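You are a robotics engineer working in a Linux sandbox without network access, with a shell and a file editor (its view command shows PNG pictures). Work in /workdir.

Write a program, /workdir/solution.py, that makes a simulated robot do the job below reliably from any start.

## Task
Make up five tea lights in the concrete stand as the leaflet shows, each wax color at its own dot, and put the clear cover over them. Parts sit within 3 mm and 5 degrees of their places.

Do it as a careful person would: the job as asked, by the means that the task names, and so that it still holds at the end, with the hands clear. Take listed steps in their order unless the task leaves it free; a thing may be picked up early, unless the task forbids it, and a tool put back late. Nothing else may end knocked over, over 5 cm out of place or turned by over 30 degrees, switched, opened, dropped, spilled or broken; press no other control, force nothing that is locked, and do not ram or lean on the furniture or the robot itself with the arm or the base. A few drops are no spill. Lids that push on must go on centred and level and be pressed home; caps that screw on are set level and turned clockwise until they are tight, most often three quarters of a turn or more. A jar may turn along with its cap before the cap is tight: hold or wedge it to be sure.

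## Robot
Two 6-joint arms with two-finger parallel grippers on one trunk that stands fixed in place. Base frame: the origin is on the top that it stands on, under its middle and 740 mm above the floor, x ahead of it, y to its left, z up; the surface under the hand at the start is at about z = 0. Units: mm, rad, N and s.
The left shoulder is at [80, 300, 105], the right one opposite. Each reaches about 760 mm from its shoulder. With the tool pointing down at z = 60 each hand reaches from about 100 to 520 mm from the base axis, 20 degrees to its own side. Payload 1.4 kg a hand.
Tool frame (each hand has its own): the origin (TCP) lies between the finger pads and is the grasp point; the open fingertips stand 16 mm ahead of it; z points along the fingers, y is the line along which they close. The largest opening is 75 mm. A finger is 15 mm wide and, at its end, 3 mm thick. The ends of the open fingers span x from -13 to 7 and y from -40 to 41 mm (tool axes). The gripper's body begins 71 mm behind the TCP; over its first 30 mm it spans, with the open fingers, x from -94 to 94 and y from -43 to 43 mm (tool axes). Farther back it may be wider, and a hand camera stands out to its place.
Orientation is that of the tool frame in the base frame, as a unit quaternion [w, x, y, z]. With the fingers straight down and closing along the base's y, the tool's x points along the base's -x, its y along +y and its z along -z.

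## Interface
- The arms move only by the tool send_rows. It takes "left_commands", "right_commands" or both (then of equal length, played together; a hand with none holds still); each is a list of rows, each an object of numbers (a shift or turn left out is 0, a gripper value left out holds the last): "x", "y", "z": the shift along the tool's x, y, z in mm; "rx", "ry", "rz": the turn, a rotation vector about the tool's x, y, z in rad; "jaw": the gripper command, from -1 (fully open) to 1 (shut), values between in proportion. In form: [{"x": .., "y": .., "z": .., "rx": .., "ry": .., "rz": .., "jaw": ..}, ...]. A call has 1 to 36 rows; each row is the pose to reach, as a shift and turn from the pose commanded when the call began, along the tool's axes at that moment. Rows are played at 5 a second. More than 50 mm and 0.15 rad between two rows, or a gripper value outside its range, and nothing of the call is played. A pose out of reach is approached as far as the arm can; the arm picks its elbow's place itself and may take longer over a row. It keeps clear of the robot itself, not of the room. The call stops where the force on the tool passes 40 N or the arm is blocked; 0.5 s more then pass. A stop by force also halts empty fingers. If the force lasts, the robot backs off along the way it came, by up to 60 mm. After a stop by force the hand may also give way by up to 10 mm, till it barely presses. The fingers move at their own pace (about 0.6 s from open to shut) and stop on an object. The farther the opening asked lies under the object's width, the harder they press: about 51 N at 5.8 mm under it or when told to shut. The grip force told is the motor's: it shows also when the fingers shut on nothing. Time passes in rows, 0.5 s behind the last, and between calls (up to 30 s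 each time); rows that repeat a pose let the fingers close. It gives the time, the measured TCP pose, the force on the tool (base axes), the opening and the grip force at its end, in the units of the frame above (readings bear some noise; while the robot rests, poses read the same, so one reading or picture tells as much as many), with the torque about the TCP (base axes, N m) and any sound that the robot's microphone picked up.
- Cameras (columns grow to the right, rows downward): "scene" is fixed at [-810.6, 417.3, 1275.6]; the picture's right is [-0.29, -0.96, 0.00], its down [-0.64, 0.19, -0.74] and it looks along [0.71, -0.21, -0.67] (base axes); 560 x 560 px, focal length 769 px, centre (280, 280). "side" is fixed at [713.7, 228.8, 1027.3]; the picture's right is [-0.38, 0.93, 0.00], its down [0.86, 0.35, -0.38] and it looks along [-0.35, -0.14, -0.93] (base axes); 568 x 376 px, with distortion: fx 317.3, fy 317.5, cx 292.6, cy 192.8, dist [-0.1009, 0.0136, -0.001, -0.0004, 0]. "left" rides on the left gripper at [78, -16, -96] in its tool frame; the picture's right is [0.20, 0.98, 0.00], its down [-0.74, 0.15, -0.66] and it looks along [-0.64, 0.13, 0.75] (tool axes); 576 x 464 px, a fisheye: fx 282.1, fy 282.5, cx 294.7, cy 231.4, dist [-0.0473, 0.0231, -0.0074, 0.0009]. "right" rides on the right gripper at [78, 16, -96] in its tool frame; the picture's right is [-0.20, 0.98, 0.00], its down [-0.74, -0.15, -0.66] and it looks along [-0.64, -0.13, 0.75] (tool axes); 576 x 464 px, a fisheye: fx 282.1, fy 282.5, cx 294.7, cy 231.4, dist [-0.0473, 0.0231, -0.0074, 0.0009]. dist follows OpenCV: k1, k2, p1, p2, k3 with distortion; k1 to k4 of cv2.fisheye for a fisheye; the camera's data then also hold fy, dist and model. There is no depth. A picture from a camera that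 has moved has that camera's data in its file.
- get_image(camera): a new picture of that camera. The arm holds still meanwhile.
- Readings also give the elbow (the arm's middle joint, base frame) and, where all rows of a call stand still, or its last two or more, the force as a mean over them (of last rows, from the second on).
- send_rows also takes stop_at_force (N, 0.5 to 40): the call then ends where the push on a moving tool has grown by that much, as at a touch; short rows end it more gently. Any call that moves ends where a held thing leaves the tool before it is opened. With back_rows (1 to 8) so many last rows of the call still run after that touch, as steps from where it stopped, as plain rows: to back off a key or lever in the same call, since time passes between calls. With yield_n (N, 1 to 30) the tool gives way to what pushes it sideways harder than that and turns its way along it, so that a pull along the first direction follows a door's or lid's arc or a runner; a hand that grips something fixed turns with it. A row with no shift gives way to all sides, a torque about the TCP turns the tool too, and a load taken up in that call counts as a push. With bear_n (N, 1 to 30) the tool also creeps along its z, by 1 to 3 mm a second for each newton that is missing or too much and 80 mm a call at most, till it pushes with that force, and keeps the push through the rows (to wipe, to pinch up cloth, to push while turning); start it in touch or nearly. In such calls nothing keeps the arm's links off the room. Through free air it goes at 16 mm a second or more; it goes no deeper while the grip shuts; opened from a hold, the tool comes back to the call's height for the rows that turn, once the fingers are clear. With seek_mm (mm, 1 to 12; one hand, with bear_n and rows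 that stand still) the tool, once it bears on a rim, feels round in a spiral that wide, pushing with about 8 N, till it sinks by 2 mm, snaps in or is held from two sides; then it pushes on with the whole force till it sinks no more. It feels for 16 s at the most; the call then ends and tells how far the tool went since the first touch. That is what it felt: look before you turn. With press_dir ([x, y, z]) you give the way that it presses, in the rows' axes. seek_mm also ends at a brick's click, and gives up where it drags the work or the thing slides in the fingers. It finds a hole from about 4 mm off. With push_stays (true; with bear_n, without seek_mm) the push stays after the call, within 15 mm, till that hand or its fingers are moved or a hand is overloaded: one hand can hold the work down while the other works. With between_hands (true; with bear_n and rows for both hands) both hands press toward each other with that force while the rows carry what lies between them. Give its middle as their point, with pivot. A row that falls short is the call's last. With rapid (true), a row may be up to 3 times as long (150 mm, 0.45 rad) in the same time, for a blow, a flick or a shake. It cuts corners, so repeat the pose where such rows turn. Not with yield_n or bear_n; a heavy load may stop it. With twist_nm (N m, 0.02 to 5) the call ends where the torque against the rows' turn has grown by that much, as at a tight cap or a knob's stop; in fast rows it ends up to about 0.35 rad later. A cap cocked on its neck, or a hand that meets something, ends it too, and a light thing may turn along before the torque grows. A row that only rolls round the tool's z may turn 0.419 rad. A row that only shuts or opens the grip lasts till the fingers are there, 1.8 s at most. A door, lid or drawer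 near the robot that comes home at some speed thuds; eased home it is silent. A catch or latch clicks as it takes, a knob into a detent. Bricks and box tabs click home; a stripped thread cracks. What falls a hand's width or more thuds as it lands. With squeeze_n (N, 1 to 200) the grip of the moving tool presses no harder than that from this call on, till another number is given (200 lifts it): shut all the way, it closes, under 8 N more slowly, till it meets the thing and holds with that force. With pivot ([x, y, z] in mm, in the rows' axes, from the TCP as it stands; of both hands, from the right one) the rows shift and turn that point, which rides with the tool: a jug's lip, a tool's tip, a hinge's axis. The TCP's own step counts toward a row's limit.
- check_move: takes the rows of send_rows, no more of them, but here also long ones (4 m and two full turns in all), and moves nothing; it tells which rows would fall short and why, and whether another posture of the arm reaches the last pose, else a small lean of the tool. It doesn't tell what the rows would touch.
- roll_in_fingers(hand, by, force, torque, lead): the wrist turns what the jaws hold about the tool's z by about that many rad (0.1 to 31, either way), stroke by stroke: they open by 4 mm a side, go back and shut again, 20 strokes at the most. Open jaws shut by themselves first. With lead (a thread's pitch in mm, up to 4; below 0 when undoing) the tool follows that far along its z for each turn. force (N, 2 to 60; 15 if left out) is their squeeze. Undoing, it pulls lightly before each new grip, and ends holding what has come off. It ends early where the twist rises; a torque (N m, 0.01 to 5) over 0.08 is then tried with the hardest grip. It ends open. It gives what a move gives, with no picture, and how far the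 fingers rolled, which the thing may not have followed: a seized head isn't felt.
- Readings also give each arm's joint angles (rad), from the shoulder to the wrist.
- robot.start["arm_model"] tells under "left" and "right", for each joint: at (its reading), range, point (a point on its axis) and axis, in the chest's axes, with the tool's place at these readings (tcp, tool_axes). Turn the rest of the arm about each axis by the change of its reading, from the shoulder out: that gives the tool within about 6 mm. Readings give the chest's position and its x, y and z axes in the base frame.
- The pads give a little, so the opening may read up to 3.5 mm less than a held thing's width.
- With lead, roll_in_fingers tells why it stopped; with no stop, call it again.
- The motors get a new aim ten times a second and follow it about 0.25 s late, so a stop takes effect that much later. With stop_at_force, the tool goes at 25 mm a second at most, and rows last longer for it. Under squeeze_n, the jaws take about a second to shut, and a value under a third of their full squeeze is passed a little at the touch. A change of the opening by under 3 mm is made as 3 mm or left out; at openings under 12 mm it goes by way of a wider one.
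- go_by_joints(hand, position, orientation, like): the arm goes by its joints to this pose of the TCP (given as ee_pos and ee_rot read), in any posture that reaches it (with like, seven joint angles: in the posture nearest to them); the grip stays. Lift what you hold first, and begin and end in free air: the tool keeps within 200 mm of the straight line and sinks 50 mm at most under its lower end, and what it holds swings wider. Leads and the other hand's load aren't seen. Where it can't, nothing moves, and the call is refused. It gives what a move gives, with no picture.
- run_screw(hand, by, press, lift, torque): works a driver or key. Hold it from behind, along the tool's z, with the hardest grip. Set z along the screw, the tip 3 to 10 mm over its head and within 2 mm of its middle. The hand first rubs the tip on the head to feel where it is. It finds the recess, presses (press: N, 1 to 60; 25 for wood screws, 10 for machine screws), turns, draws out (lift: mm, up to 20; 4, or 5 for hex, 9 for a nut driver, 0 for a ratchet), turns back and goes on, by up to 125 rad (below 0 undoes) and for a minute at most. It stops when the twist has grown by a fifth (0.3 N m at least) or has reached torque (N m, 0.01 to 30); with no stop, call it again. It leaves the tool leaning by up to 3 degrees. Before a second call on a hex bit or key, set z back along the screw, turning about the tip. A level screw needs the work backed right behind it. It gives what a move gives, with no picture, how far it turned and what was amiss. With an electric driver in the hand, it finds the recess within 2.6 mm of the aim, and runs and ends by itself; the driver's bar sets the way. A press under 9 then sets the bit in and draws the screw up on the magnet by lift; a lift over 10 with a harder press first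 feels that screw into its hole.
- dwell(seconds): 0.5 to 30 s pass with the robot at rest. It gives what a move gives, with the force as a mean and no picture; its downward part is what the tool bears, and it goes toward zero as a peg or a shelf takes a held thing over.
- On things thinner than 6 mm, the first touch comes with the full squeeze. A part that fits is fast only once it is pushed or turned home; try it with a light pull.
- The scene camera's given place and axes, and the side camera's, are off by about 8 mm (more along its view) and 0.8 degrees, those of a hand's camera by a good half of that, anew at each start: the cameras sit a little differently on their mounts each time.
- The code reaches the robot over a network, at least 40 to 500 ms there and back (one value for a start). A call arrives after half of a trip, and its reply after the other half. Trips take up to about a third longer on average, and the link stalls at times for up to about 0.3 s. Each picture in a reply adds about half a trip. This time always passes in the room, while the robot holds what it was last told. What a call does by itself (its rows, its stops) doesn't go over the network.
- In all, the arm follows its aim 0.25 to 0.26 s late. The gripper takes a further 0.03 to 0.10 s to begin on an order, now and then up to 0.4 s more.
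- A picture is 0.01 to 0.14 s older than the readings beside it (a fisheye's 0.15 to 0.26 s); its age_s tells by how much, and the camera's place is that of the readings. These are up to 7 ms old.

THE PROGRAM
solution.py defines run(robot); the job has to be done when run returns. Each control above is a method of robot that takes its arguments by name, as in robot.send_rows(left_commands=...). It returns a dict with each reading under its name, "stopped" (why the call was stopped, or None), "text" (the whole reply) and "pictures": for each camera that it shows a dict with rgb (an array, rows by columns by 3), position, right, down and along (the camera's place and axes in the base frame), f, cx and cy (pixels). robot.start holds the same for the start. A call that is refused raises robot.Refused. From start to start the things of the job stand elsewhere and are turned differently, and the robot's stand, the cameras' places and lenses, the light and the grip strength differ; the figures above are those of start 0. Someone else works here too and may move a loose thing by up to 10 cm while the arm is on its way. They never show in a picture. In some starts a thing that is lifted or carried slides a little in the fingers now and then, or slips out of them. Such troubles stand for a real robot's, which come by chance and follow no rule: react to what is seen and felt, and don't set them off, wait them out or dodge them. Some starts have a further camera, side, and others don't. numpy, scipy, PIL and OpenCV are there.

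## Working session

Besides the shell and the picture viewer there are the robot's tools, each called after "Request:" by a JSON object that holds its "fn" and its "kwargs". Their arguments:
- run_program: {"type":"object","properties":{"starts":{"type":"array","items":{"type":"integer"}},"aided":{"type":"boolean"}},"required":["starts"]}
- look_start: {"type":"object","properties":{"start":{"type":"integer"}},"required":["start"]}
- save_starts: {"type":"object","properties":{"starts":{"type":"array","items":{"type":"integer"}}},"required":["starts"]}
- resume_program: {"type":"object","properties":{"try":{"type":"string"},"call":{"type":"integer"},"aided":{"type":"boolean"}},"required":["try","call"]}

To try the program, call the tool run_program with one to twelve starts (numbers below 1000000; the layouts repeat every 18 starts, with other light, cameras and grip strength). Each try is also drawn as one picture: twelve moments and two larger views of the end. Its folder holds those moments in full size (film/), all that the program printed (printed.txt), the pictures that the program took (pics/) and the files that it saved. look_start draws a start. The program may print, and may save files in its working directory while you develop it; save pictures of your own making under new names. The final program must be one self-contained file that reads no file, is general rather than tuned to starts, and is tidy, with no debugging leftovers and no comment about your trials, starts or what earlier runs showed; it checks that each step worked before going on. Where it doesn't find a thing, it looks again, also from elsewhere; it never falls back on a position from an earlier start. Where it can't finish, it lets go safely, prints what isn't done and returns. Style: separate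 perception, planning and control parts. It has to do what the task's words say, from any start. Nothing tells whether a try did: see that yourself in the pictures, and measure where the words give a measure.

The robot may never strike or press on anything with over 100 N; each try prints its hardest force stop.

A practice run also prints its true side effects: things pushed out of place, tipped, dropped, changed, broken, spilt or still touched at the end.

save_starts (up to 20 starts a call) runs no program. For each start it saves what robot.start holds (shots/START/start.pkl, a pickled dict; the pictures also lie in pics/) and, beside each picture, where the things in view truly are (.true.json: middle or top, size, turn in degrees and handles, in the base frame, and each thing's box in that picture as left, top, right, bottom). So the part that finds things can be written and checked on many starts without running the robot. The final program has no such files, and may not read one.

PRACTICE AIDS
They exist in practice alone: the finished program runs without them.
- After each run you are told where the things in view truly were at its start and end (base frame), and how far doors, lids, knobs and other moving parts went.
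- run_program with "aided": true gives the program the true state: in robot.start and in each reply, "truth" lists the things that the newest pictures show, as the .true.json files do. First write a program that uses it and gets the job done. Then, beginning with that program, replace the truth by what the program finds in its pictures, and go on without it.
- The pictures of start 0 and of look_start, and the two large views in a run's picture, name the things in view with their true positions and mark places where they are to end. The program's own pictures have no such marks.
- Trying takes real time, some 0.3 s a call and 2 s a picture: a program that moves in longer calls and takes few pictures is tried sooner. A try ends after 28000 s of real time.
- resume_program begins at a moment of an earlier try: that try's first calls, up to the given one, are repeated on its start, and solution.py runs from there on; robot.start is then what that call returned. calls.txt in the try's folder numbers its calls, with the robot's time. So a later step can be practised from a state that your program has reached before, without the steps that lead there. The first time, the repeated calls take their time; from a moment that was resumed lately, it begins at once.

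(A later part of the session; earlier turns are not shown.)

```bash
cd /workdir && cat src/s1_geometry.py src/s2_pictures.py
```

```text
"""Make up five tea lights in the concrete stand and put the clear cover over them.

The parts go in as the leaflet shows: cups, wicks, wax blanks, cover. The file has five parts:
geometry, perception, planning, control and the job. Units are mm, rad, N and s. Places are in
the base frame, with the table top at z = 0.
"""
import itertools
from dataclasses import dataclass, field

import cv2
import numpy as np
from scipy.ndimage import gaussian_filter1d
from scipy.optimize import linear_sum_assignment
from scipy.spatial.transform import Rotation

# ======================================================================================
# Geometry: sizes, frames, arm kinematics and cameras
# ======================================================================================

HANDS = ("left", "right")
UP = np.array([0.0, 0.0, 1.0])

RADIUS = {"cup": 20.0, "wick": 7.0, "wax": 17.5}
HEIGHT = {"cup": 22.0, "wick": 31.0, "wax": 20.0, "stand": 18.0, "cover": 42.0}
OUTLINE = np.array([126.0, 29.0])  # half length and width of the stand's foot and of the cover
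BLOCK = np.array([123.5, 26.4])  # the same of the raised block that the cover goes over
LEDGE = 10.0  # height of the pockets' floors and of the ledge that the cover rests on
POCKETS = 48.0 * np.arange(-2, 3)
POCKET_RADIUS = 20.4
DOT_RADIUS = 10.8
LEAFLET_WIDTH = 420.0
LEAFLET = np.array([[0.0, -96.5, 0.0], [0.0, 55.0, 265.0], [0.0, 96.5, 0.0]])  # side view: foot, top, rear
POLE = np.array([[0.0, 0.0, 60.0], [-150.0, 0.0, 520.0], [-110.0, 0.0, 640.0]])  # the mast between the arms
HUES = {"pink": 346.0, "yellow": 46.0, "green": 108.0, "blue": 211.0, "purple": 271.0}

ARM_BASE = {"left": np.array([60.0, 300.0, 0.0]), "right": np.array([60.0, -300.0, 0.0])}
UPPER_ARM = 264.0
FOREARM = np.array([-60.0, 0.0, 245.0])
WRIST = 74.0
WRIST_TO_TCP = np.array([44.0, 0.0, 166.3])
JOINT_RANGE = np.array([[-2.3, 2.3], [-1.45, 2.0], [0.27, 2.95], [-1.5, 1.5], [-1.4, 1.4], [-2.0, 2.0]])
FULL_OPENING = 75.0
FINGERTIP = 16.0
# A finger's outline in the tool frame, y counted outward from its pad: back edge, tip, front edge.
FINGER = np.array([[-71.8, 3.5, -56.8], [-7.5, -0.2, 14.7], [3.4, 0.3, 16.2], [4.9, 2.6, 16.7],
                   [5.0, 7.5, -11.2], [4.5, 23.9, -49.2], [0.6, 27.4, -57.7]])


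def turn(axis, angle):
    """Rotation about coordinate axis 0, 1 or 2; the angle may be an array."""
    angle = np.asarray(angle, float)
    rot = np.zeros(angle.shape + (3, 3))
    i, j = (axis + 1) % 3, (axis + 2) % 3
    rot[..., axis, axis] = 1.0
    rot[..., i, i] = rot[..., j, j] = np.cos(angle)
    rot[..., j, i] = np.sin(angle)
    rot[..., i, j] = -rot[..., j, i]
    return rot


def from_rotvec(vector):
    return cv2.Rodrigues(np.asarray(vector, float))[0]


def to_rotvec(rot):
    return Rotation.from_matrix(rot).as_rotvec()


def norm(vectors):
    return np.linalg.norm(vectors, axis=-1)


def unit(vectors):
    return vectors / (norm(vectors)[..., None] + 1e-12)


def wrap(angle, period=2 * np.pi):
    return (angle + period / 2) % period - period / 2


def heading(angle):
    return np.stack([np.cos(angle), np.sin(angle), np.zeros(np.shape(angle))], -1)


def at_height(point, z):
    return np.array([point[0], point[1], z], float)


def bearing(hand, point):
    """Direction and distance of a point from an arm's base."""
    x, y = np.asarray(point)[:2] - ARM_BASE[hand][:2]
    return np.arctan2(y, x), np.hypot(x, y)


class Pose:
    """A frame: origin p and axes R. `a @ b` chains frames, `a(points)` maps points out of one."""

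    def __init__(self, p=(0.0, 0.0, 0.0), R=None):
        self.p = np.array(p, float)
        self.R = np.eye(3) if R is None else R

    def __call__(self, points):
        return np.asarray(points, float) @ self.R.T + self.p

    def __matmul__(self, other):
        return Pose(self(other.p), self.R @ other.R)

    def local(self, points):
        return (np.asarray(points, float) - self.p) @ self.R

    def inverse(self):
        return Pose(-self.p @ self.R, self.R.T)

    def shifted(self, shift):
        return Pose(self.p + shift, self.R)

    def nudged(self, step):
        """Shifted by step[:3] and turned about its origin by step[3:]."""
        return Pose(self.p + step[:3], from_rotvec(step[3:]) @ self.R)

    def step_to(self, other):
        return np.r_[other.p - self.p, to_rotvec(other.R @ self.R.T)]

    @property
    def yaw(self):
        return np.arctan2(self.R[1, 0], self.R[0, 0])


def on_table(x, y, yaw=0.0):
    return Pose((x, y, 0.0), turn(2, yaw))


def tool_axes(yaw, pitch=0.0):
    """Fingers down, closing level and across `yaw`, their tips leaning by `pitch` toward `yaw`."""
    return turn(2, yaw) @ turn(1, np.pi - pitch)


def link_frames(hand, q):
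    """Origins and axes at shoulder, elbow, wrist pitch joint, wrist centre and TCP.

    The joints are base, shoulder, elbow, wrist pitch, wrist yaw and roll; q may be a batch.
    """
    q = np.asarray(q, float)
    column = turn(2, q[..., 0])
    upper = column @ turn(1, q[..., 1])
    fore = upper @ turn(1, q[..., 2])
    wrist = fore @ turn(1, q[..., 3])
    tool = wrist @ turn(0, q[..., 4]) @ turn(2, q[..., 5])
    shoulder = ARM_BASE[hand] + column @ [20.0, 0.0, 105.0]
    elbow = shoulder + UPPER_ARM * upper[..., 2]
    pitch_joint = elbow + fore @ FOREARM
    centre = pitch_joint + WRIST * wrist[..., 2]
    tcp = centre + tool @ WRIST_TO_TCP
    return (shoulder, elbow, pitch_joint, centre, tcp), (upper, fore, wrist, wrist, tool)


def forward(hand, q):
    origins, axes = link_frames(hand, q)
    return Pose(origins[-1], axes[-1])


def inverse(hand, pose):
    """Joint angles for a TCP pose, elbow up. Out of reach, the elbow comes out straight."""
    centre = pose(-WRIST_TO_TCP) - ARM_BASE[hand]
    base = np.arctan2(centre[1], centre[0])
    axes = turn(2, -base) @ pose.R
    side = -np.arcsin(np.clip(axes[1, 2], -1.0, 1.0))
    slope = np.arctan2(axes[0, 2], axes[2, 2]) % (2 * np.pi)
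    rest = (turn(1, slope) @ turn(0, side)).T @ axes
    out = np.hypot(centre[0], centre[1]) - 20.0 - WRIST * np.sin(slope)
    rise = centre[2] - 105.0 - WRIST * np.cos(slope)
    fore = norm(FOREARM)
    bend = np.arccos(np.clip((out**2 + rise**2 - UPPER_ARM**2 - fore**2) / (2 * UPPER_ARM * fore), -1.0, 1.0))
    shoulder = np.arctan2(out, rise) - np.arctan2(fore * np.sin(bend), UPPER_ARM + fore * np.cos(bend))
    elbow = bend + np.arctan2(-FOREARM[0], FOREARM[2])
    return np.array([base, shoulder, elbow, slope - shoulder - elbow, side, np.arctan2(rest[1, 0], rest[0, 0])])


def joint_margin(q):
    return np.minimum(q - JOINT_RANGE[:, 0], JOINT_RANGE[:, 1] - q).min(-1)


def gravity_torques(hand, q):
    """Rough weight torques (N m) on shoulder, elbow, wrist pitch and wrist yaw."""
    (shoulder, elbow, pitch_joint, centre, _), (upper, _, wrist, _, tool) = link_frames(hand, q)
    masses = [(1.5, (shoulder + elbow) / 2), (1.0, (elbow + pitch_joint) / 2), (0.9, centre),
              (0.6, centre + 70.0 * tool[..., 2])]
    joints = [(shoulder, upper[..., 1]), (elbow, upper[..., 1]), (pitch_joint, upper[..., 1]), (centre, wrist[..., 0])]
    torques = []
    for first, (origin, axis) in enumerate(joints):
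        lever = sum(mass * (place - origin) for mass, place in masses[first:])
        torques.append(9.81e-3 * (lever[..., 0] * axis[..., 1] - lever[..., 1] * axis[..., 0]))
    return np.stack(torques, -1)


def arm_spheres(hand, q):
    """Centres and radii of spheres that cover the arm from the shoulder to the gripper's neck."""
    (shoulder, elbow, pitch_joint, centre, _), (_, fore, wrist, _, tool) = link_frames(hand, q)
    knuckle = elbow + FOREARM[0] * fore[..., 0]
    spheres = [(shoulder + t * (elbow - shoulder), 42.0) for t in np.linspace(0.2, 1.0, 5)]
    spheres += [(knuckle + t * (pitch_joint - knuckle), 42.0) for t in np.linspace(0.0, 1.0, 6)]
    spheres += [(centre - 58.0 * wrist[..., 0], 42.0), (centre, 40.0), (centre + 45.0 * tool[..., 2], 38.0)]
    return np.stack([place for place, _ in spheres], -2), np.array([radius for _, radius in spheres])


def gripper_spheres(hand, opening):
    """Centres (tool frame) and radii of spheres that cover fingers, gripper body and camera."""
    finger = [(3, 1.5, 14, 2), (-6, 1.5, 14, 2), (2, 2.5, 6, 3), (-12, 2.5, 6, 3), (1, 4, -4, 4), (-10, 4, -4, 4),
              (-20, 4, -4, 4), (-2, 7, -17, 7), (-15, 7, -17, 7), (-29, 7, -17, 7), (-6, 11, -35, 11),
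              (-25, 10, -36, 10), (-46, 9, -36, 9), (-8, 15, -56, 15), (-35, 14, -56, 14), (-62, 14, -57, 13),
              (-82, 14, -58, 13)]
    spheres = [(x, sign * (y + opening / 2), z, r) for sign in (-1, 1) for x, y, z, r in finger]
    spheres += [(x, y, -78, 22) for x in (-76, -44, -12) for y in (-26, 26)] + [(-82, 0, -98, 22)]
    side = -16.0 if hand == "left" else 16.0
    spheres += [(84, side, -103, 19), (55, 0.8 * side, -110, 10), (25, 0.6 * side, -116, 10)]
    spheres = np.array(spheres, float)
    return spheres[:, :3], spheres[:, 3]


def leaflet_distance(local):
    """Distance of points, given in the leaflet's frame, from the wedge that it fills."""
    foot, top, rear = LEAFLET
    front, back = (unit(np.cross([1.0, 0.0, 0.0], b - a)) for a, b in ((foot, top), (top, rear)))
    section = np.max([(local - foot) @ front, (local - rear) @ back, local[..., 2] - top[2], foot[1] - local[..., 1]], 0)
    return box_distance(np.stack([np.abs(local[..., 0]) - LEAFLET_WIDTH / 2, section], -1))


def box_distance(excess):
    """Signed distance from a box, given by how far a point lies beyond each pair of its faces."""
    return norm(np.maximum(excess, 0.0)) + np.minimum(excess.max(-1), 0.0)


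class Camera:
    """A pinhole, radially distorted or fisheye camera at a pose."""

    def __init__(self, picture, pose=None):
        if pose is None:
            left, _, right = np.linalg.svd(np.array([picture["right"], picture["down"], picture["along"]], float).T)
            pose = Pose(picture["position"], left @ right)
        self.pose = pose
        self.focal = np.array([picture["f"], picture.get("fy", picture["f"])], float)
        self.centre = np.array([picture["cx"], picture["cy"]], float)
        self.fisheye = picture.get("model") == "fisheye"
        self.dist = np.array(picture.get("dist", np.zeros(5)), float)

    def at(self, pose):
        moved = object.__new__(Camera)
        moved.__dict__.update(self.__dict__, pose=pose)
        return moved

    def _stretch(self, square):
        k = self.dist
        return 1 + square * (k[0] + square * (k[1] + square * (k[2] + square * k[3])))

    def pixels(self, local):
        """Pixels of points given in the camera's own frame."""
        x, y, z = local[..., 0], local[..., 1], local[..., 2]
        if self.fisheye:
            off = np.hypot(x, y) + 1e-9
            angle = np.minimum(np.arctan2(off, z), 1.8)
            scale = angle * self._stretch(angle**2) / off
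            return np.stack([x * scale, y * scale], -1) * self.focal + self.centre
        z = np.maximum(z, 1e-3)
        x, y, k = x / z, y / z, self.dist
        square = np.minimum(x * x + y * y, 2.0)
        scale = 1 + square * (k[0] + square * (k[1] + square * k[4]))
        return np.stack([x * scale + 2 * k[2] * x * y + k[3] * (square + 2 * x * x),
                         y * scale + 2 * k[3] * x * y + k[2] * (square + 2 * y * y)], -1) * self.focal + self.centre

    def project(self, points):
        return self.pixels(self.pose.local(points))

    def rays(self, pixels):
        """Unit directions of the fisheye camera's pixels."""
        flat = (np.asarray(pixels, float) - self.centre) / self.focal
        bent = norm(flat) + 1e-9
        angle = bent
        for _ in range(6):
            angle = bent / self._stretch(angle**2)
        return np.concatenate([flat * (np.sin(angle) / bent)[..., None], np.cos(angle)[..., None]], -1) @ self.pose.R.T

    def on_plane(self, pixels, z):
        rays = self.rays(pixels)
        return self.pose.p + rays * ((z - self.pose.p[2]) / np.minimum(rays[..., 2], -1e-3))[..., None]
from s1_geometry import *  # dev
# ======================================================================================
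# Perception, part 1: pictures and edges
# ======================================================================================

FISHEYE_RADIUS = 301.0


def polyline(corners, step, closed=False):
    """Points about `step` apart along a line through the corners."""
    corners = np.asarray(corners, float)
    ends = np.roll(corners, -1, 0) if closed else corners[1:]
    return np.vstack([np.linspace(a, b, int(norm(b - a) / step) + 2)[:-1] for a, b in zip(corners, ends)])


def grid(*axes):
    return np.stack(np.meshgrid(*axes, indexing="ij"), -1)


class View:
    """A picture, its camera and a mask of the pixels that aren't known to be hidden."""

    def __init__(self, picture, camera):
        self.rgb = picture["rgb"].astype(np.float32)
        self.camera = camera
        self.clear = np.zeros(self.rgb.shape[:2], np.uint8)
        self.clear[2:-2, 2:-2] = 1
        if camera.fisheye:
            rows, columns = np.indices(self.clear.shape)
            self.clear[np.hypot(columns - camera.centre[0], rows - camera.centre[1]) > FISHEYE_RADIUS] = 0

    def hide_polygon(self, points, margin):
        corners = np.clip(self.camera.project(points), -3000, 3000).round().astype(np.int32)
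        cv2.fillPoly(self.clear, [corners], 0)
        cv2.polylines(self.clear, [corners], True, 0, 2 * margin)

    def hide_spheres(self, centres, radii):
        local = self.camera.pose.local(centres)
        for place, pixel, radius in zip(local, self.camera.pixels(local), radii):
            if place[2] > 20.0 and norm(place) > 1.5 * radius:
                size = 1.1 * self.camera.focal[0] * radius / (norm(place) if self.camera.fisheye else place[2])
                cv2.circle(self.clear, (int(pixel[0]), int(pixel[1])), int(size), 0, -1)

    def hide_gripper(self, tool, opening, margin=3):
        """Masks the fingers and body of the hand that carries the camera."""
        for side in (-1, 1):
            finger = (FINGER + [0.0, opening / 2, 0.0]) * [1, side, 1]
            foot = [[0.0, side * (opening / 2 + 27.0), -75.0], [0.0, side * (opening / 2 - 2.0), -75.0]]
            self.hide_polygon(tool(polyline(np.vstack([finger, foot]), 15.0, True)), margin)
        body = [[-90, -52, -54], [-90, 52, -54], [8, 70, -58], [20, 90, -110], [30, 0, -190], [20, -90, -110], [8, -70, -58]]
        self.hide_polygon(tool(polyline(body, 15.0, True)), margin)

    def colours(self, pixels, image=None):
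        pixels = np.asarray(pixels, np.float32)
        image = self.rgb if image is None else image
        flat = pixels.reshape(-1, 2)
        width = 1024
        padded = np.zeros((-(-len(flat) // width) * width, 2), np.float32)
        padded[:len(flat)] = flat
        padded = padded.reshape(-1, width, 2)
        found = cv2.remap(image, padded, None, cv2.INTER_LINEAR).reshape((-1,) + image.shape[2:])
        return found[:len(flat)].reshape(pixels.shape[:-1] + image.shape[2:])

    def shows(self, points):
        """Which points lie ahead of the camera and in clear parts of the picture."""
        local = self.camera.pose.local(points)
        return (self.colours(self.camera.pixels(local), self.clear) > 0) & (local[..., 2] > 1.0)

    def table_colour(self):
        points = grid(np.arange(50.0, 750.0, 14.0), np.arange(-300.0, 600.0, 14.0), [0.0]).reshape(-1, 3)
        colours = self.colours(self.camera.project(points[self.shows(points)]))
        grey = colours[np.ptp(colours, axis=1) < 0.25 * colours.max(1)]
        return np.median(grey, 0) if len(grey) > 20 else np.full(3, 70.0)


def find_leaflet(views, robot_points, guess=None):
    """Pose of the leaning leaflet, an obstacle: where its face best covers the paper in the views."""
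    foot, top, _ = LEAFLET
    across, up = grid(np.linspace(-0.6, 0.6, 24), np.linspace(-0.13, 1.13, 19)).reshape(-1, 2).T
    sheet = foot + up[:, None] * (top - foot) + across[:, None] * [LEAFLET_WIDTH, 0.0, 0.0]
    weights = np.where((np.abs(across) < 0.5) & (np.abs(up - 0.5) < 0.5), 1.0, -0.5)
    facing = unit(np.cross([1.0, 0.0, 0.0], top - foot))
    papers = []
    for view in views:
        relative = view.rgb / view.table_colour()
        paper = (relative.min(2) > 1.45) & (np.ptp(relative, axis=2) < 0.3 * relative.max(2))
        paper = cv2.morphologyEx(paper.astype(np.uint8), cv2.MORPH_CLOSE, np.ones((7, 7), np.uint8))
        papers.append(cv2.GaussianBlur((paper - 0.55).astype(np.float32) * view.clear, (0, 0), 2.0))

    def scores(places, every=1):
        axes, origins = turn(2, places[:, 2]), places[:, None] * [1, 1, 0]
        points = sheet[::every] @ axes.transpose(0, 2, 1) + origins
        total = -50.0 * (leaflet_distance((robot_points - origins) @ axes).min(1) < 0.0)
        for view, paper in zip(views, papers):
            local = view.camera.pose.local(points)
            slant = (unit(view.camera.pose.p - points) * (axes @ facing)[:, None]).sum(-1)
            seen = view.colours(view.camera.pixels(local), paper) * (local[..., 2] > 1.0)
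            total += (seen * np.sqrt(np.clip(slant, 0.0, 1.0))) @ weights[::every] * every
        return total

    if guess is None:
        places = grid(np.arange(150.0, 900.0, 30.0), np.arange(-690.0, 700.0, 30.0), np.arange(0.0, 6.2, 0.2)).reshape(-1, 3)
        faces_work = (heading(places[:, 2] - np.pi / 2)[:, :2] * unit([300.0, 100.0] - places[:, :2])).sum(1) > 0.4
        places = places[faces_work]
        best = places[np.argsort(np.concatenate([scores(some, 5) for some in np.array_split(places, 20)]))[-12:]]
    else:
        best = np.array([[guess.p[0], guess.p[1], guess.yaw]])
    for step in (16.0, 16.0, 8.0, 8.0, 4.0, 4.0, 2.0):
        nearby = best[:, None] + grid(*[[-1, 0, 1]] * 3).reshape(-1, 3) * [step, step, step / 200.0]
        found = scores(nearby.reshape(-1, 3)).reshape(len(best), -1)
        best = nearby[np.arange(len(best)), found.argmax(1)]
    return on_table(*best[found.max(1).argmax()]), found.max()
```

```bash
cd /workdir && cat src/s3_estimate.py src/s6_planning.py src/s7_control.py
```

```text
from s2_pictures import *  # dev
# ======================================================================================
# Perception, part 2: where the hands and the things truly are
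# ======================================================================================

# An arm's errors, in this order: joint offsets, sag per N m of weight, play of the base joint,
# the camera's seat on the gripper, and joint errors that pass as the arm moves on.
OFFSET, SAG, PLAY, SEAT, PASSING = slice(0, 6), slice(6, 10), slice(10, 11), slice(11, 17), slice(17, 23)
USUAL_ERRORS = np.radians(np.r_[np.zeros(6), 0.03, 0.15, 1.0, 1.0, 0.18, np.zeros(12)])
ERROR_SPREAD = np.r_[np.radians([0.5, 1.0, 1.2, 1.5, 1.5, 1.5, 0.1, 0.15, 0.5, 0.5, 0.08]), 4.0, 4.0, 4.0,
                     np.radians([0.4, 0.4, 0.4, 0.1, 0.06, 0.08, 0.15, 0.15, 0.12])]


@dataclass(eq=False)
class Thing:
    """A part of the job. Its place is kept by the estimate; `foot` is the height it stands at."""
    kind: str
    state: np.ndarray
    estimate: object = field(repr=False)
    foot: float = 0.0
    colour: np.ndarray = None
    sightings: list = field(default_factory=list)
    misses: int = 0

    @property
    def pose(self):
        x, y, yaw = self.estimate.mean[self.state]
        return on_table(x, y, yaw).shifted(self.foot * UP)

    @property
    def place(self):
        return self.pose.p


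class Estimate:
    """Extended Kalman filter over both arms' errors and the places of things, fed by hand cameras."""

    def __init__(self, readings, cameras):
        self.mean = np.tile(USUAL_ERRORS, 2)
        self.covariance = np.diag(np.tile(ERROR_SPREAD, 2) ** 2)
        self.errors = {hand: np.arange(len(USUAL_ERRORS)) + k * len(USUAL_ERRORS) for k, hand in enumerate(HANDS)}
        self.lenses = cameras
        self.mounts = {hand: readings[hand].inverse() @ cameras[hand].pose for hand in HANDS}
        self.q = {hand: inverse(hand, readings[hand]) for hand in HANDS}
        self.slack = dict.fromkeys(HANDS, 0.0)

    def follow(self, hand, reading):
        """Takes a new reading of the TCP; what was known of the passing errors fades with the move."""
        q = inverse(hand, reading)
        change = q - self.q[hand]
        self.q[hand] = q
        self.slack[hand] = np.clip(self.slack[hand] + change[0] / USUAL_ERRORS[PLAY][0], -1.0, 1.0)
        kept = np.exp(-np.abs(change) / 0.05 - norm(change) / 0.5)
        passing = self.errors[hand][PASSING]
        self.mean[passing] *= kept
        self.covariance[passing] *= kept[:, None]
        self.covariance[:, passing] *= kept
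        self.covariance[passing, passing] += (1 - kept**2) * ERROR_SPREAD[PASSING] ** 2

    def _joint_errors(self, hand, q, slack, errors):
        total = errors[..., OFFSET] + errors[..., PASSING]
        total[..., 1:5] += errors[..., SAG] * gravity_torques(hand, q)
        total[..., :1] -= errors[..., PLAY] * slack
        return total

    def joints(self, hand):
        q = self.q[hand]
        return q + self._joint_errors(hand, q, self.slack[hand], self.mean[self.errors[hand]])

    def tool(self, hand):
        return forward(hand, self.joints(hand))

    def seat(self, hand):
        """The camera's pose in the tool frame."""
        return self.mounts[hand].nudged(self.mean[self.errors[hand][SEAT]])

    def camera(self, hand):
        return self.lenses[hand].at(self.tool(hand) @ self.seat(hand))

    def reading_for(self, hand, pose):
        """What the arm will read when the TCP is truly at the pose."""
        wanted, errors = inverse(hand, pose), self.mean[self.errors[hand]]
        slack = np.clip(self.slack[hand] + (wanted[0] - self.joints(hand)[0]) / 3e-4, -1.0, 1.0)
        q = wanted
        for _ in range(2):
            q = wanted - self._joint_errors(hand, q, slack, errors)
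        return forward(hand, q)

    def add(self, kind, pose, spread=40.0):
        size = len(self.mean)
        self.mean = np.r_[self.mean, pose.p[:2], pose.yaw]
        self.covariance = np.pad(self.covariance, (0, 3))
        thing = Thing(kind, np.arange(size, size + 3), self, pose.p[2])
        self.loosen(thing, spread)
        return thing

    def loosen(self, thing, spread, pose=None):
        """Allows for a thing having moved, to about `pose` if that is given."""
        if pose is not None:
            self.mean[thing.state] = *pose.p[:2], pose.yaw
        self.covariance[thing.state, thing.state] += np.array([spread, spread, spread / 150.0]) ** 2

    def _pixels(self, hand, points, states):
        """Pixels of a thing's points, for a batch of arm errors followed by the thing's x, y and yaw."""
        errors, places = states[:, :-3], states[:, -3:]
        q = self.q[hand]
        origins, axes = link_frames(hand, q + self._joint_errors(hand, q, self.slack[hand], errors))
        world = points @ turn(2, places[:, 2]).transpose(0, 2, 1) + places[:, None] * [1, 1, 0]
        in_tool = (world - origins[-1][:, None]) @ axes[-1]
        mount, seats = self.mounts[hand], errors[:, SEAT]
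        local = (in_tool - mount.p - seats[:, None, :3]) @ (Rotation.from_rotvec(seats[:, 3:]).as_matrix() @ mount.R)
        return self.lenses[hand].pixels(local).reshape(len(states), -1)

    def sight(self, hand, thing, points, pixels, noise, gate):
        """Takes in the pixels at which a thing's points show, unless they are over `gate` deviations off.

        Returns whether they were taken in.
        """
        used = np.r_[self.errors[hand], thing.state]
        points, prior = np.asarray(points) + thing.foot * UP, self.mean[used]
        state = prior
        for _ in range(3):
            batch = self._pixels(hand, points, state + 1e-5 * np.eye(len(used) + 1, len(used), -1))
            slopes = (batch[1:] - batch[0]).T / 1e-5
            surprise = np.ravel(pixels) - batch[0] - slopes @ (prior - state)
            shared = self.covariance[:, used] @ slopes.T
            weights = np.linalg.inv(slopes @ shared[used] + noise**2 * np.eye(len(surprise)))
            state = prior + shared[used] @ weights @ surprise
        if surprise @ weights @ surprise > gate**2 + len(surprise):
            return False
        self._correct(shared, weights, surprise)
        return True

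    def measure_seat(self, hand, step, information):
        """Takes in a measured correction of the camera's pose in the tool frame."""
        used = self.errors[hand][SEAT]
        shared = self.covariance[:, used].copy()
        self._correct(shared, np.linalg.inv(shared[used] + np.linalg.inv(information)), step)

    def _correct(self, shared, weights, surprise):
        gain = shared @ weights
        self.mean += gain @ surprise
        self.covariance -= gain @ shared.T
        self.covariance = (self.covariance + self.covariance.T) / 2
from s3_estimate import *  # dev
# ======================================================================================
# Planning: clearances, routes, viewpoints and grasps
# ======================================================================================

TRAVEL_GAP = 12.0


def robot_spheres(hand, q, opening=FULL_OPENING):
    """Centres and radii of spheres that cover a whole arm with its hand and its column."""
    arm, hand_shape = arm_spheres(hand, q), gripper_spheres(hand, opening)
    column = ARM_BASE[hand] + np.outer([30.0, 70.0, 105.0], UP)
    return np.vstack([arm[0], forward(hand, q)(hand_shape[0]), column]), np.r_[arm[1], hand_shape[1], 40.0, 40.0, 48.0]


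def sphere_gaps(centres, radii, others, other_radii):
    return (norm(centres[..., None, :] - others) - other_radii).min(-1) - radii


class Space:
    """What one arm has to keep clear of, with the opening and the load that it has."""

    def __init__(self, hand, leaflet, things, other_arm, opening, load=None):
        self.hand, self.leaflet, self.other_arm = hand, leaflet, other_arm
        self.solids = [(thing.kind, thing.pose) for thing in things]
        self.centres, self.radii = gripper_spheres(hand, opening)
        if load is not None:
            self.centres, self.radii = np.vstack([self.centres, load[0]]), np.r_[self.radii, load[1]]

    def gaps(self, poses):
        """The least room left at each TCP pose; far below zero where the arm doesn't reach it."""
        q = np.array([inverse(self.hand, pose) for pose in poses])
        arm, arm_radii = arm_spheres(self.hand, q)
        gripper = np.array([pose(self.centres) for pose in poses])
        centres, radii = np.concatenate([arm, gripper], 1), np.r_[arm_radii, self.radii]
        beside = self.leaflet.local(centres)
        wall = LEAFLET[2, 1] + 25.0 - beside[..., 1] - 0.08 * np.abs(beside[..., 0])
        gaps = [centres[..., 2], leaflet_distance(beside) - 12.0, wall]
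        for kind, pose in self.solids:
            local = pose.local(centres)
            above = local[..., 2:] - HEIGHT[kind]
            if kind in RADIUS:
                radius = 2.5 if kind == "wick" else RADIUS[kind] + 0.5
                gaps.append(box_distance(np.concatenate([norm(local[..., :2])[..., None] - radius, above], -1)))
            else:
                gaps.append(box_distance(np.concatenate([np.abs(local[..., :2]) - OUTLINE, above], -1)))
        least = (np.min(gaps, 0) - radii).min(1)
        mast = polyline(POLE, 30.0)
        fixed = np.vstack([mast, [0.0, 0.0, 25.0]]), np.r_[np.full(len(mast), 40.0), 58.0]
        least = np.minimum(least, sphere_gaps(centres, radii, *fixed).min(1))
        least = np.minimum(least, sphere_gaps(centres, radii, *self.other_arm).min(1) - 20.0)
        column = ARM_BASE[self.hand] + np.outer([30.0, 70.0, 105.0], UP)
        least = np.minimum(least, sphere_gaps(gripper, self.radii, column, np.array([42.0, 42.0, 52.0])).min(1))
        own = norm(gripper[:, :, None] - arm[:, None, :8]) - arm_radii[:8] - self.radii[:, None]
        least = np.minimum(least, own.min((1, 2)))
        return np.where(joint_margin(q) > 0.0, least, -1000.0)


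def sweep(hand, start, goal, step=30.0):
    """Poses that lead from start to goal round the arm's base, each within a row of the last."""
    (turn_from, out_from), (turn_to, out_to) = bearing(hand, start.p), bearing(hand, goal.p)
    axes = turn(2, -turn_from) @ start.R
    spin = to_rotvec(turn(2, -turn_to) @ goal.R @ axes.T)
    if abs(inverse(hand, goal)[5] - inverse(hand, start)[5]) > 0.8 * np.pi and \
            (spin @ axes[:, 2]) * (inverse(hand, goal)[5] - inverse(hand, start)[5]) < 0:
        spin -= 2 * np.pi * unit(spin)
    swing = turn_to - turn_from
    length = norm(np.array([swing * max(out_from, out_to), out_to - out_from, goal.p[2] - start.p[2]]))
    count = int(max(length / step, (abs(swing) + norm(spin)) / 0.135)) + 1
    poses = []
    for share in np.arange(1, count + 1) / count:
        angle = turn_from + share * swing
        place = ARM_BASE[hand] + (out_from + share * (out_to - out_from)) * heading(angle)
        height = start.p[2] + share * (goal.p[2] - start.p[2])
        poses.append(Pose(at_height(place, height), turn(2, angle) @ from_rotvec(share * spin) @ axes))
    return poses


def raised(hand, pose, height, reach=np.inf):
    """The pose at another height and within `reach` of the base, leant outward as far as the joints need."""
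    angle, out = bearing(hand, pose.p)
    place = at_height(ARM_BASE[hand] + min(out, reach) * heading(angle), height)
    for lean in np.arange(0.0, 0.8, 0.04):
        moved = Pose(place, from_rotvec(lean * heading(angle - np.pi / 2)) @ pose.R)
        if joint_margin(inverse(hand, moved)) > 0.02:
            break
    return moved


def route(space, start, goal, step=30.0):
    """Poses of a clear way from start to goal, as low and direct as there is one, or None."""
    hand = space.hand
    ends = np.maximum(space.gaps([start, goal]), -60.0)
    top = max(start.p[2], goal.p[2])
    ways = [[goal]] + [[raised(hand, start, top + rise, reach), raised(hand, goal, top + rise, reach), goal]
                       for rise in (0.0, 25.0, 60.0, 110.0, 170.0) for reach in (np.inf, 380.0, 260.0)]
    best, best_spare = None, -TRAVEL_GAP / 2
    for stops in ways:
        poses = []
        for origin, stop in zip([start] + stops, stops):
            if norm(origin.step_to(stop)) > 1e-3:
                poses += sweep(hand, origin, stop, step)
        poses = poses or [goal]
        places = np.array([pose.p for pose in poses])
        needed = np.minimum(ends[0] + 0.15 * norm(places - start.p), ends[1] + 0.15 * norm(places - goal.p))
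        spare = (space.gaps(poses) - np.minimum(needed - 1.0, TRAVEL_GAP)).min()
        if spare >= 0.0:
            return poses
        if spare > best_spare:
            best, best_spare = poses, spare
    return best


def stance(hand, angle, out, height, pitch=0.0, roll=0.0):
    """A TCP pose by its bearing from the arm's base, its lean outward and its roll."""
    return Pose(ARM_BASE[hand] + out * heading(angle) + height * UP, tool_axes(angle, pitch) @ turn(2, roll))


def survey_poses(hand, shift=0.0):
    """Viewpoints that cover an arm's share of the table, near to far; `shift` gives other ones."""
    inward = -1.0 if hand == "left" else 1.0
    rings = [(215.0, 115.0, -0.2, 0.8, 0.4), (340.0, 125.0, 0.06, 0.6, -0.6), (430.0, 150.0, 0.27, 0.5, 0.3),
             (520.0, 170.0, 0.55, 0.5, 0.0)]
    poses = []
    for k, (out, height, pitch, step, roll) in enumerate(rings):
        angles = np.arange(1.9 - 0.3 * k - shift * step, -1.25 if hand == "left" else -0.45, -step)
        for n, angle in list(enumerate(angles))[::1 if k % 2 else -1]:
            poses.append(stance(hand, inward * angle, out, height, pitch, roll * (-1) ** n))
    return poses


def rest_pose(space):
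    """A folded posture that leaves the middle of the table to the other arm."""
    outward = 1.0 if space.hand == "left" else -1.0
    poses = [stance(space.hand, outward * angle, 200.0, 170.0, 0.08) for angle in np.arange(0.7, -1.0, -0.1)]
    gaps = space.gaps(poses)
    return poses[np.argmax(np.minimum(gaps, 25.0))]
from s6_planning import *  # dev
# ======================================================================================
# Control: one arm's moves and grip
# ======================================================================================


class Setback(Exception):
    """A step didn't work."""


def read_pose(reply, hand):
    w, x, y, z = reply[hand + "_ee_rot"]
    return Pose(reply[hand + "_ee_pos"], Rotation.from_quat([x, y, z, w]).as_matrix())


class Arm:
    """Moves one hand to true poses, through the estimate of its errors."""

    def __init__(self, robot, hand, estimate):
        self.robot, self.hand, self.estimate = robot, hand, estimate
        self.reply = robot.start
        self.aim = self.reading

    @property
    def reading(self):
        return read_pose(self.reply, self.hand)

    @property
    def tool(self):
        return self.estimate.tool(self.hand)

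    @property
    def opening(self):
        return max(self.reply[self.hand + "_opening"], 0.0)

    @property
    def force(self):
        return np.array(self.reply[self.hand + "_wrist_force"])

    def play(self, aims, opening=None, **options):
        """Sends poses, in the readings' terms, as rows. Returns why the call was stopped, if it was."""
        for first in range(0, len(aims), 36):
            rows = []
            for aim in aims[first:first + 36]:
                step = self.aim.inverse() @ aim
                rows.append(dict(zip(("x", "y", "z", "rx", "ry", "rz"), np.r_[step.p, to_rotvec(step.R)].tolist())))
                if opening is not None:
                    rows[-1]["jaw"] = float(1.0 - 2.0 * opening / FULL_OPENING)
            self.reply = self.robot.send_rows(**{self.hand + "_commands": rows}, **options)
            self.estimate.follow(self.hand, self.reading)
            self.aim = self.reading if self.reply["stopped"] else aim
            if self.reply["stopped"]:
                return self.reply["stopped"]
        return None

    def travel(self, poses, opening=None):
        """Follows a route through free air."""
        lag = self.reading.step_to(self.aim)
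        if norm(lag[:3]) > 3.0 or norm(lag[3:]) > 0.02:
            self.aim = self.reading
        aims = [self.aim]
        for pose in poses:
            aims += self._between(aims[-1], aims[-1].step_to(self.estimate.reading_for(self.hand, pose)), 48.0)
        stopped = self.play(aims[1:] + aims[-1:], opening)
        if stopped:
            raise Setback(f"the {self.hand} arm was stopped on its way ({stopped})")

    def glide(self, pose, step=8.0, gain=1.0, **options):
        """Moves straight toward a pose near by. Returns why it was stopped, if it was."""
        change = gain * self.reading.step_to(self.estimate.reading_for(self.hand, pose))
        aims = self._between(self.aim, change, step)
        return self.play(aims + aims[-1:], **options)

    def settle(self, pose, within=0.4):
        """Corrects the hand's pose till the readings put it within so many mm of the one asked."""
        goal = self.estimate.reading_for(self.hand, pose)
        for _ in range(6):
            miss = self.reading.step_to(goal)
            if norm(miss[:3]) < within and norm(miss[3:]) < 0.02 * within + 0.003:
                break
            aims = self._between(self.aim, miss * [0.85, 0.85, 0.85, 0.6, 0.6, 0.6], 8.0)
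            if self.play(aims + aims[-1:]):
                break

    def grip(self, opening, squeeze=200.0, rows=2):
        self.play([self.aim] * rows, opening, squeeze_n=squeeze)
        return self.opening

    @staticmethod
    def _between(start, change, step):
        count = int(max(norm(change[:3]) / step, norm(change[3:]) / 0.145)) + 1
        return [start.nudged(change * (k + 1) / count) for k in range(count)]
```

```bash
cd /workdir && cat exp/rec.py exp/e4.py exp/mini.py fingerfit.py fake.py lay.py mont.py crop.py build.py tmp/l3.py
```

```text
import pickle, time
class Recorder:
    """dev only: records replies (without pixels) next to the pictures that the runner saves"""
    def __init__(s, robot): s._r = robot; s.start = robot.start; s.Refused = robot.Refused; s.log = []; s.tag = ''
    def __getattr__(s, name):
        f = getattr(s._r, name)
        def call(**k):
            t = time.time(); r = f(**k)
            slim = {n: v for n, v in r.items() if n not in ('pictures', 'text')}
            slim['pictures'] = {c: {n: v for n, v in p.items() if n != 'rgb'} for c, p in r.get('pictures', {}).items()}
            s.log.append(dict(name=name, args=k, reply=slim, tag=s.tag, t=t, dt=time.time() - t, text=r.get('text', '') if r.get('stopped') or name == 'check_move' else '')); return r
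        return call
    def save(s): pickle.dump((s.start, s.log), open('rec.pkl', 'wb'))
def run(robot):
    robot = Recorder(robot); start = robot.start
    try:
        readings = {h: read_pose(start, h) for h in HANDS}
        est = Estimate(readings, {h: Camera(start['pictures'][h]) for h in HANDS})
        arms = {h: Arm(robot, h, est) for h in HANDS}
        views = []
        for n, p in start['pictures'].items():
            v = View(p, est.camera(n) if n in HANDS else Camera(p))
            for h in HANDS:
                if h == n: v.hide_gripper(est.tool(h), 75, 12)
                else: c, r = robot_spheres(h, est.joints(h)); v.hide_spheres(c, r + 8)
            views.append(v)
        leaflet, sc = find_leaflet(views, np.vstack([robot_spheres(h, est.joints(h))[0] for h in HANDS]))
        def space(h):
            o = HANDS[1 - HANDS.index(h)]; return Space(h, leaflet, [], robot_spheres(o, est.joints(o)), 75)
        def go(h, T):
            w = route(space(h), arms[h].tool, T)
            if w: arms[h].travel(w)
            return w is not None
        out = [go('right', rest_pose(space('right')))]
        for h in HANDS:
            for T in survey_poses(h):
                if space(h).gaps([T])[0] > 25 and go(h, T): robot.get_image(camera=h); out.append(1)
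                else: out.append(0)
            out.append(go(h, rest_pose(space(h))))
        print(out)
    finally: robot.save()
import pickle
class Mini:
    def __init__(s, robot, hand, off, sag):
        s.robot, s.hand, s.off, s.sag = robot, hand, np.radians(off), np.radians(sag)
        s.bias = np.zeros(6); s.r = robot.start; s.log = []; s.pics = []; s.truth = []
        s.aim = s.reading.shifted([0, 0, 10]); q = Rotation.from_matrix(s.aim.R).as_quat()
        s.r = robot.go_by_joints(hand=hand, position=s.aim.p.tolist(), orientation=[float(q[3]), *map(float, q[:3])])
    @property
    def reading(s):
        q = s.r[s.hand + '_ee_rot']; return Pose(s.r[s.hand + '_ee_pos'], Rotation.from_quat([*q[1:], q[0]]).as_matrix())
    def err(s, q): return s.off + np.r_[0, s.sag * gravity_torques(s.hand, q), 0]
    @property
    def tool(s):
        q = inverse(s.hand, s.reading); return forward(s.hand, q + s.err(q))
    def toread(s, T):
        q = inverse(s.hand, T); return forward(s.hand, q - s.err(q - s.err(q)))
    def play(s, aims, jaw=None, **k):
        for i in range(0, len(aims), 36):
            rows = []
            for a in aims[i:i + 36]:
                d = s.aim.inverse() @ a; row = dict(zip(('x', 'y', 'z', 'rx', 'ry', 'rz'), map(float, np.r_[d.p, to_rotvec(d.R)])))
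                if jaw is not None: row['jaw'] = jaw
                rows.append(row)
            s.r = s.robot.send_rows(**{s.hand + '_commands': rows}, **k); s.aim = a
            s.log.append((a.p, a.R, k, jaw, {n: v for n, v in s.r.items() if n.startswith(s.hand) or n in ('stopped', 'clock')}))
            if s.r['stopped']: s.aim = s.reading; break
        return s.r
    def go(s, T, step=30, opening=None, **k):
        a = s.toread(T).nudged(s.bias); d = s.aim.step_to(a); n = int(max(norm(d[:3]) / step, norm(d[3:]) / .12)) + 1
        return s.play([s.aim.nudged(d * (i + 1) / n) for i in range(n)] + [a], None if opening is None else 1 - opening / 37.5, **k)
    def settle(s, T, tol=.35, n=6):
        a = s.toread(T)
        for i in range(n):
            d = s.reading.step_to(a)
            if norm(d[:3]) < tol and norm(d[3:]) < .006: break
            s.play([s.aim.nudged(d * np.array([.8] * 3 + [.5] * 3))] * 2)
        s.bias = s.reading.step_to(s.aim)
        return i
    def rel(s, v, step=5, **k):
        n = int(norm(np.array(v, float)) / step) + 1
        return s.play([s.aim.shifted(np.array(v) * (i + 1) / n) for i in range(n)], **k)
    def jaw(s, opening, n=3, **k): return s.play([s.aim] * n, 1 - opening / 37.5, **k)
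    def look(s, tag=''):
        im = s.robot.get_image(camera=s.hand); s.truth = im.get('truth', [])
        s.pics.append(dict(tag=tag, r={n: v for n, v in s.r.items() if n not in ('truth', 'pictures')}, pic=im['pictures'][s.hand], truth=s.truth)); return s.truth
    def near(s, key, p):
        c = [t for t in s.truth if key in t['name']]
        return min(c, key=lambda t: norm(np.array(t['centre'][:2]) - p[:2])) if c else None
    def say(s, tag, key=None):
        t = s.near(key, s.tool.p) if key else None
        print(tag, 'tcp', s.tool.p.round(1), 'op', s.r[s.hand + '_opening'], 'gf', s.r[s.hand + '_gripper_force'], 'F', s.r[s.hand + '_wrist_force'], s.r['stopped'] or '', (t['centre'], t['tilt']) if t else '')
    def save(s): pickle.dump((s.log, s.pics), open('log.pkl', 'wb'))
from base import *
import pickle,cv2,copy
from scipy.optimize import least_squares
from scipy.ndimage import gaussian_filter1d
np.set_printoptions(precision=1,suppress=True,linewidth=170)
def toolcam(r,pic,h):
    c=Cam(pic); p,R=pose(r,h); c.p=R.T@(c.p-p); c.R=R.T@c.R; return c
log,pics=pickle.load(open('runs/005_start2/log.pkl','rb'))
L=pickle.load(open('runs/004_start2/log.pkl','rb'))
c0=toolcam(L[0]['r'],L[0]['im']['pictures']['left'],'left')
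pairs={'tipin':((213.3,188),(359,210)),'tipout':((208,186),(364.5,210)),'bend':((185,218),(384,245)),'bend2':((108,291),(434,313)),'baseout':((101,308),(445,346)),'basein':((151,323),(409,350)),'in1':((213.5,200),(353.5,224))}
V={}
for k,(a,b) in pairs.items():
    o=least_squares(lambda x:np.r_[c0.proj([x[0],-x[1]-37.5+x[3],x[2]])-a,c0.proj([x[0],x[1]+37.5+x[3],x[2]])-b,(x[3]+3)*.3],[0,0,0,0]); V[k]=o.x[:3]; print(k,o.x,o.fun)
far=c0.p+c0.ray(np.array([190.,362]))*((-40.5-c0.p[1])/c0.ray(np.array([190.,362]))[1]); print('far',far)
V0=np.array([[far[0],0,far[2]],V["in1"],V["tipin"],V["tipout"],V["bend"],[0,25,-46],V["baseout"]])
views=[]; groups={}
for s in range(18):
    d=pickle.load(open(f'shots/{s}/start.pkl','rb'))
    for h in('left','right'):
        g=groups.setdefault((s,h),len(groups)); views.append((g,toolcam(d,d['pictures'][h],h),d['pictures'][h]['rgb'],d[h+'_opening']))
for r,im in pics:
    if r['left_opening']>10: views.append((groups[2,'left'],toolcam(r,im['pictures']['left'],'left'),im['pictures']['left']['rgb'],r['left_opening']))
def samples(V,op):
    P=[];T=[]
    for sg in(-1,1):
        W=(V+[0,op/2,0])*[1,sg,1]
        for i,(n,a,b) in enumerate([(14,.3,.97),(3,.2,.8),(1,.5,.5),(8,.15,.9),(14,.05,.95),(3,.2,.8)]):
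            t=np.linspace(a,b,n)[:,None]; P.append(W[i]+t*(W[i+1]-W[i])); T.append(np.tile((W[i+1]-W[i])*sg,(n,1)))
    return np.vstack(P),np.vstack(T)
def cm(c,x):
    c=copy.copy(c); c.R=rv(x[3:])@c.R; c.p=rv(x[3:])@c.p+x[:3]; return c
def normals(c,P,T):
    uv=c.proj(P); t=c.proj(P+T*1e-3)-uv; n=np.stack([t[:,1],-t[:,0]],1); return uv,n/np.linalg.norm(n,axis=1,keepdims=True)
def prof(img,uv,n,half):
    s=np.arange(-half-1,half+1.01,.25); S=(uv[:,None]+s[None,:,None]*n[:,None]).astype(np.float32)
    return s[4:-4],gaussian_filter1d(cv2.remap(img,S[...,0],S[...,1],cv2.INTER_CUBIC),2.5,axis=1,order=1)[:,4:-4]*4
imgs=[np.log(v[2].astype(np.float32).mean(2)+10) for v in views]
X=np.zeros((len(groups),6)); V=V0.copy()
uv,n=normals(c0,*samples(V,75)); print('normal check',uv[0],n[0])
for (g,c,_,op),img in list(zip(views,imgs))[:36]:
    P,T=samples(V,op); gy,gx=np.gradient(cv2.GaussianBlur(img,(0,0),1.3)); best=(-9,0)
    for dz in np.arange(-12,13,3.):
        x=np.zeros(6); x[:3]=c.R[:,2]*dz; uv,n=normals(cm(c,x),P,T)
        du=np.stack(np.meshgrid(np.arange(-24,25),np.arange(-24,25)),-1).reshape(-1,1,2); S=(uv+du).round().astype(int)
        sc=np.clip(gx[S[...,1],S[...,0]]*n[:,0]+gy[S[...,1],S[...,0]]*n[:,1],-.02,.1).mean(1); k=sc.argmax()
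        if sc[k]>best[0]: best=(sc[k],uv+du[k])
    X[g]=least_squares(lambda x:np.r_[(cm(c,x).proj(P)-best[1]).ravel(),x[3:]*1000],np.zeros(6)).x
for it,half in enumerate((3,2.5,2,1.5)):
    obs=[]
    for (g,c,_,op),img in zip(views,imgs):
        uv,n=normals(cm(c,X[g]),*samples(V,op)); s,G=prof(img,uv,n,half); k=np.clip(G.argmax(1),1,len(s)-2); i=np.arange(len(k)); a,b,cc=G[i,k-1],G[i,k],G[i,k+1]
        ok=(b>=a)&(b>=cc)&(b>.08); d=s[k]+np.clip(.125*(a-cc)/(a-2*b+cc-1e-9),-.3,.3); obs.append((uv+d[:,None]*n,n,ok))
    def res(z):
        V=z[:21].reshape(7,3); X=z[21:].reshape(-1,6)
        return np.concatenate([((cm(c,X[g]).proj(samples(V,op)[0])-u)*n).sum(1)*ok/.4 for (g,c,_,op),(u,n,ok) in zip(views,obs)]+[(X/[3,3,3,.006,.006,.006]).ravel(),(V-V0).ravel()/5,X.mean(0)/[.1,.1,.1,.0003,.0003,.0003]])
    z=np.r_[V.ravel(),X.ravel()]; nd=len(views)*86
    for _ in range(2):
        r=res(z); J=np.array([(res(z+1e-5*e)-r)/1e-5 for e in np.eye(len(z))]).T; w=np.ones(len(r)); w[:nd]=1/(1+r[:nd]**2)
        z=z-np.linalg.solve(J.T@(J*w[:,None]),J.T@(r*w))
    V=z[:21].reshape(7,3); X=z[21:].reshape(-1,6); r=res(z)[:nd]; print(np.median(np.abs(r[r!=0]))*.4,(r!=0).mean())
print(V); print(X[:,:3].std(0),np.degrees(X[:,3:].std(0))); print(X[groups[2,'left']],X[groups[9,'left']])
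print((r.reshape(-1,86)*.4).mean(0))
"""kinematic stand-in for the robot: checks row limits, no physics"""
import pickle, numpy as np
from scipy.spatial.transform import Rotation as Ro
class Fake:
    class Refused(Exception): pass
    def __init__(s, n):
        s.start = pickle.load(open(f'/workdir/shots/{n}/start.pkl', 'rb')); s.r = dict(s.start, stopped=None); s.rows = 0; s.calls = 0
    def send_rows(s, **k):
        h = 'left' if 'left_commands' in k else 'right'; q = s.r[h + '_ee_rot']; R = Ro.from_quat([*q[1:], q[0]]); p = np.array(s.r[h + '_ee_pos']); last = (np.zeros(3), Ro.identity())
        for row in k[h + '_commands']:
            d = np.array([row[a] for a in 'xyz']); w = Ro.from_rotvec([row['r' + a] for a in 'xyz'])
            assert np.linalg.norm(d - last[0]) <= 50 and (w * last[1].inv()).magnitude() <= .15; last = d, w; s.rows += 1
        q = (R * w).as_quat(); s.calls += 1; s.r = dict(s.r); s.r[h + '_ee_pos'] = list(p + R.apply(d)); s.r[h + '_ee_rot'] = [q[3], *q[:3]]; return s.r
    def get_image(s, camera): return s.r
import pickle, json, glob, numpy as np
def truth(s):
    th={}
    for f in glob.glob(f'shots/{s}/pics/*.true.json'):
        for t in json.load(open(f))['things']:
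            th[(t['name'],tuple(t['centre']) if 'centre' in t else None)]=t
    return list(th.values())
if __name__=='__main__':
  names=set()
  for s in range(18):
    d=pickle.load(open(f'shots/{s}/start.pkl','rb'))
    print(s,'L',d['left_ee_pos'],d['left_ee_rot'],'R',d['right_ee_pos'],d['right_ee_rot'], list(d['pictures']), 'scene',d['pictures']['scene']['position'],d['pictures']['scene']['f'])
    T=truth(s)
    for t in T: names.add(t['name'])
    for key in ['stand','cover','cup','wick','wax']:
        print('    ',key,[(t['name'][:2] if key=='wax' else '',*[int(v) for v in t['centre'][:2]], *([t['yaw'],t['size']] if key in('stand','cover') else [])) for t in T if key in t['name']])
  print(names)
import sys, cv2, numpy as np
def mont(files, out, cols=3, scale=1.0):
    ims=[cv2.imread(f) for f in files]
    ims=[cv2.resize(i,None,fx=scale,fy=scale,interpolation=cv2.INTER_CUBIC) for i in ims if i is not None]
    h=max(i.shape[0] for i in ims); w=max(i.shape[1] for i in ims)
    rows=(len(ims)+cols-1)//cols
    M=np.zeros((rows*h,cols*w,3),np.uint8)
    for k,i in enumerate(ims):
        r,c=divmod(k,cols); M[r*h:r*h+i.shape[0],c*w:c*w+i.shape[1]]=i
    cv2.imwrite(out,M)
if __name__=='__main__':
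    mont(sys.argv[4:],sys.argv[1],int(sys.argv[2]),float(sys.argv[3]))
import pickle,sys,cv2,numpy as np
log,pics=pickle.load(open(sys.argv[1],'rb'))
if len(sys.argv)==2: print([(i,p['tag']) for i,p in enumerate(pics)]); sys.exit()
x0,y0,x1,y1=map(int,sys.argv[2].split(',')); sc=float(sys.argv[3]); cols=int(sys.argv[4]); ims=[]
for i in map(int,sys.argv[5:]):
    im=cv2.resize(pics[i]['pic']['rgb'][y0:y1,x0:x1,::-1],None,fx=sc,fy=sc,interpolation=cv2.INTER_CUBIC); cv2.putText(im,f"{i} {pics[i]['tag']}",(3,14),0,.5,(0,255,255),1); ims.append(im)
while len(ims)%cols: ims.append(ims[0]*0)
cv2.imwrite('tmp/c.png',np.vstack([np.hstack(ims[i:i+cols]) for i in range(0,len(ims),cols)]))
"""build.py [extra files] : concatenates src modules (and experiment files) into solution.py"""
import sys, glob, re
args = sys.argv[1:]
out = 'solution.py'
if args and args[0] == '-o': out = args[1]; args = args[2:]
if args and args[0] == '--only': files = args[1:]
else: files = sorted(glob.glob('src/s*.py')) + args
parts = []
for f in files:
    text = ''.join(l for l in open(f) if not l.rstrip().endswith('# dev'))
    parts.append(text.strip('\n') + '\n')
open(out, 'w').write('\n\n'.join(parts))
print(out, sum(p.count('\n') for p in parts), 'lines')
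import sys; sys.path.insert(0,'src')
from s2_pictures import *
import pickle,time
def reading(r,h):
    q=r[h+'_ee_rot']; return Pose(r[h+'_ee_pos'],Rotation.from_quat([*q[1:],q[0]]).as_matrix())
def views(d,names):
    V=[]
    for n in names:
        p=d['pictures'][n]; v=View(p,Camera(p))
        for h in HANDS:
            T=reading(d,h); c,r=arm_spheres(h,inverse(h,T))
            if h==n: v.hide_gripper(T,75,12)
            else:
                v.hide_spheres(c,r+8); c,r=gripper_spheres(h,75); v.hide_spheres(T(c),r+8)
        V.append(v)
    return V
def robot_points(d):
    return np.vstack([np.vstack([arm_spheres(h,inverse(h,reading(d,h)))[0],reading(d,h).p,ARM_BASE[h]+[0,0,40]]) for h in HANDS])
if __name__=='__main__':
  for s in range(18):
    out=[]
    for k,names in ((s,('scene','left','right','side')),(s,('scene','left','right')),(s+18,('scene','left','right','side')),(s+18,('scene','left','right'))):
        d=pickle.load(open(f'shots/{k}/start.pkl','rb')); t=time.time(); L,sc=find_leaflet(views(d,names),robot_points(d)); out.append(f'({L.p[0]:.0f},{L.p[1]:.0f},{np.degrees(L.yaw):.0f}) {sc:.0f}')
    print(s,*out,round(time.time()-t,1),sep='  ')
```

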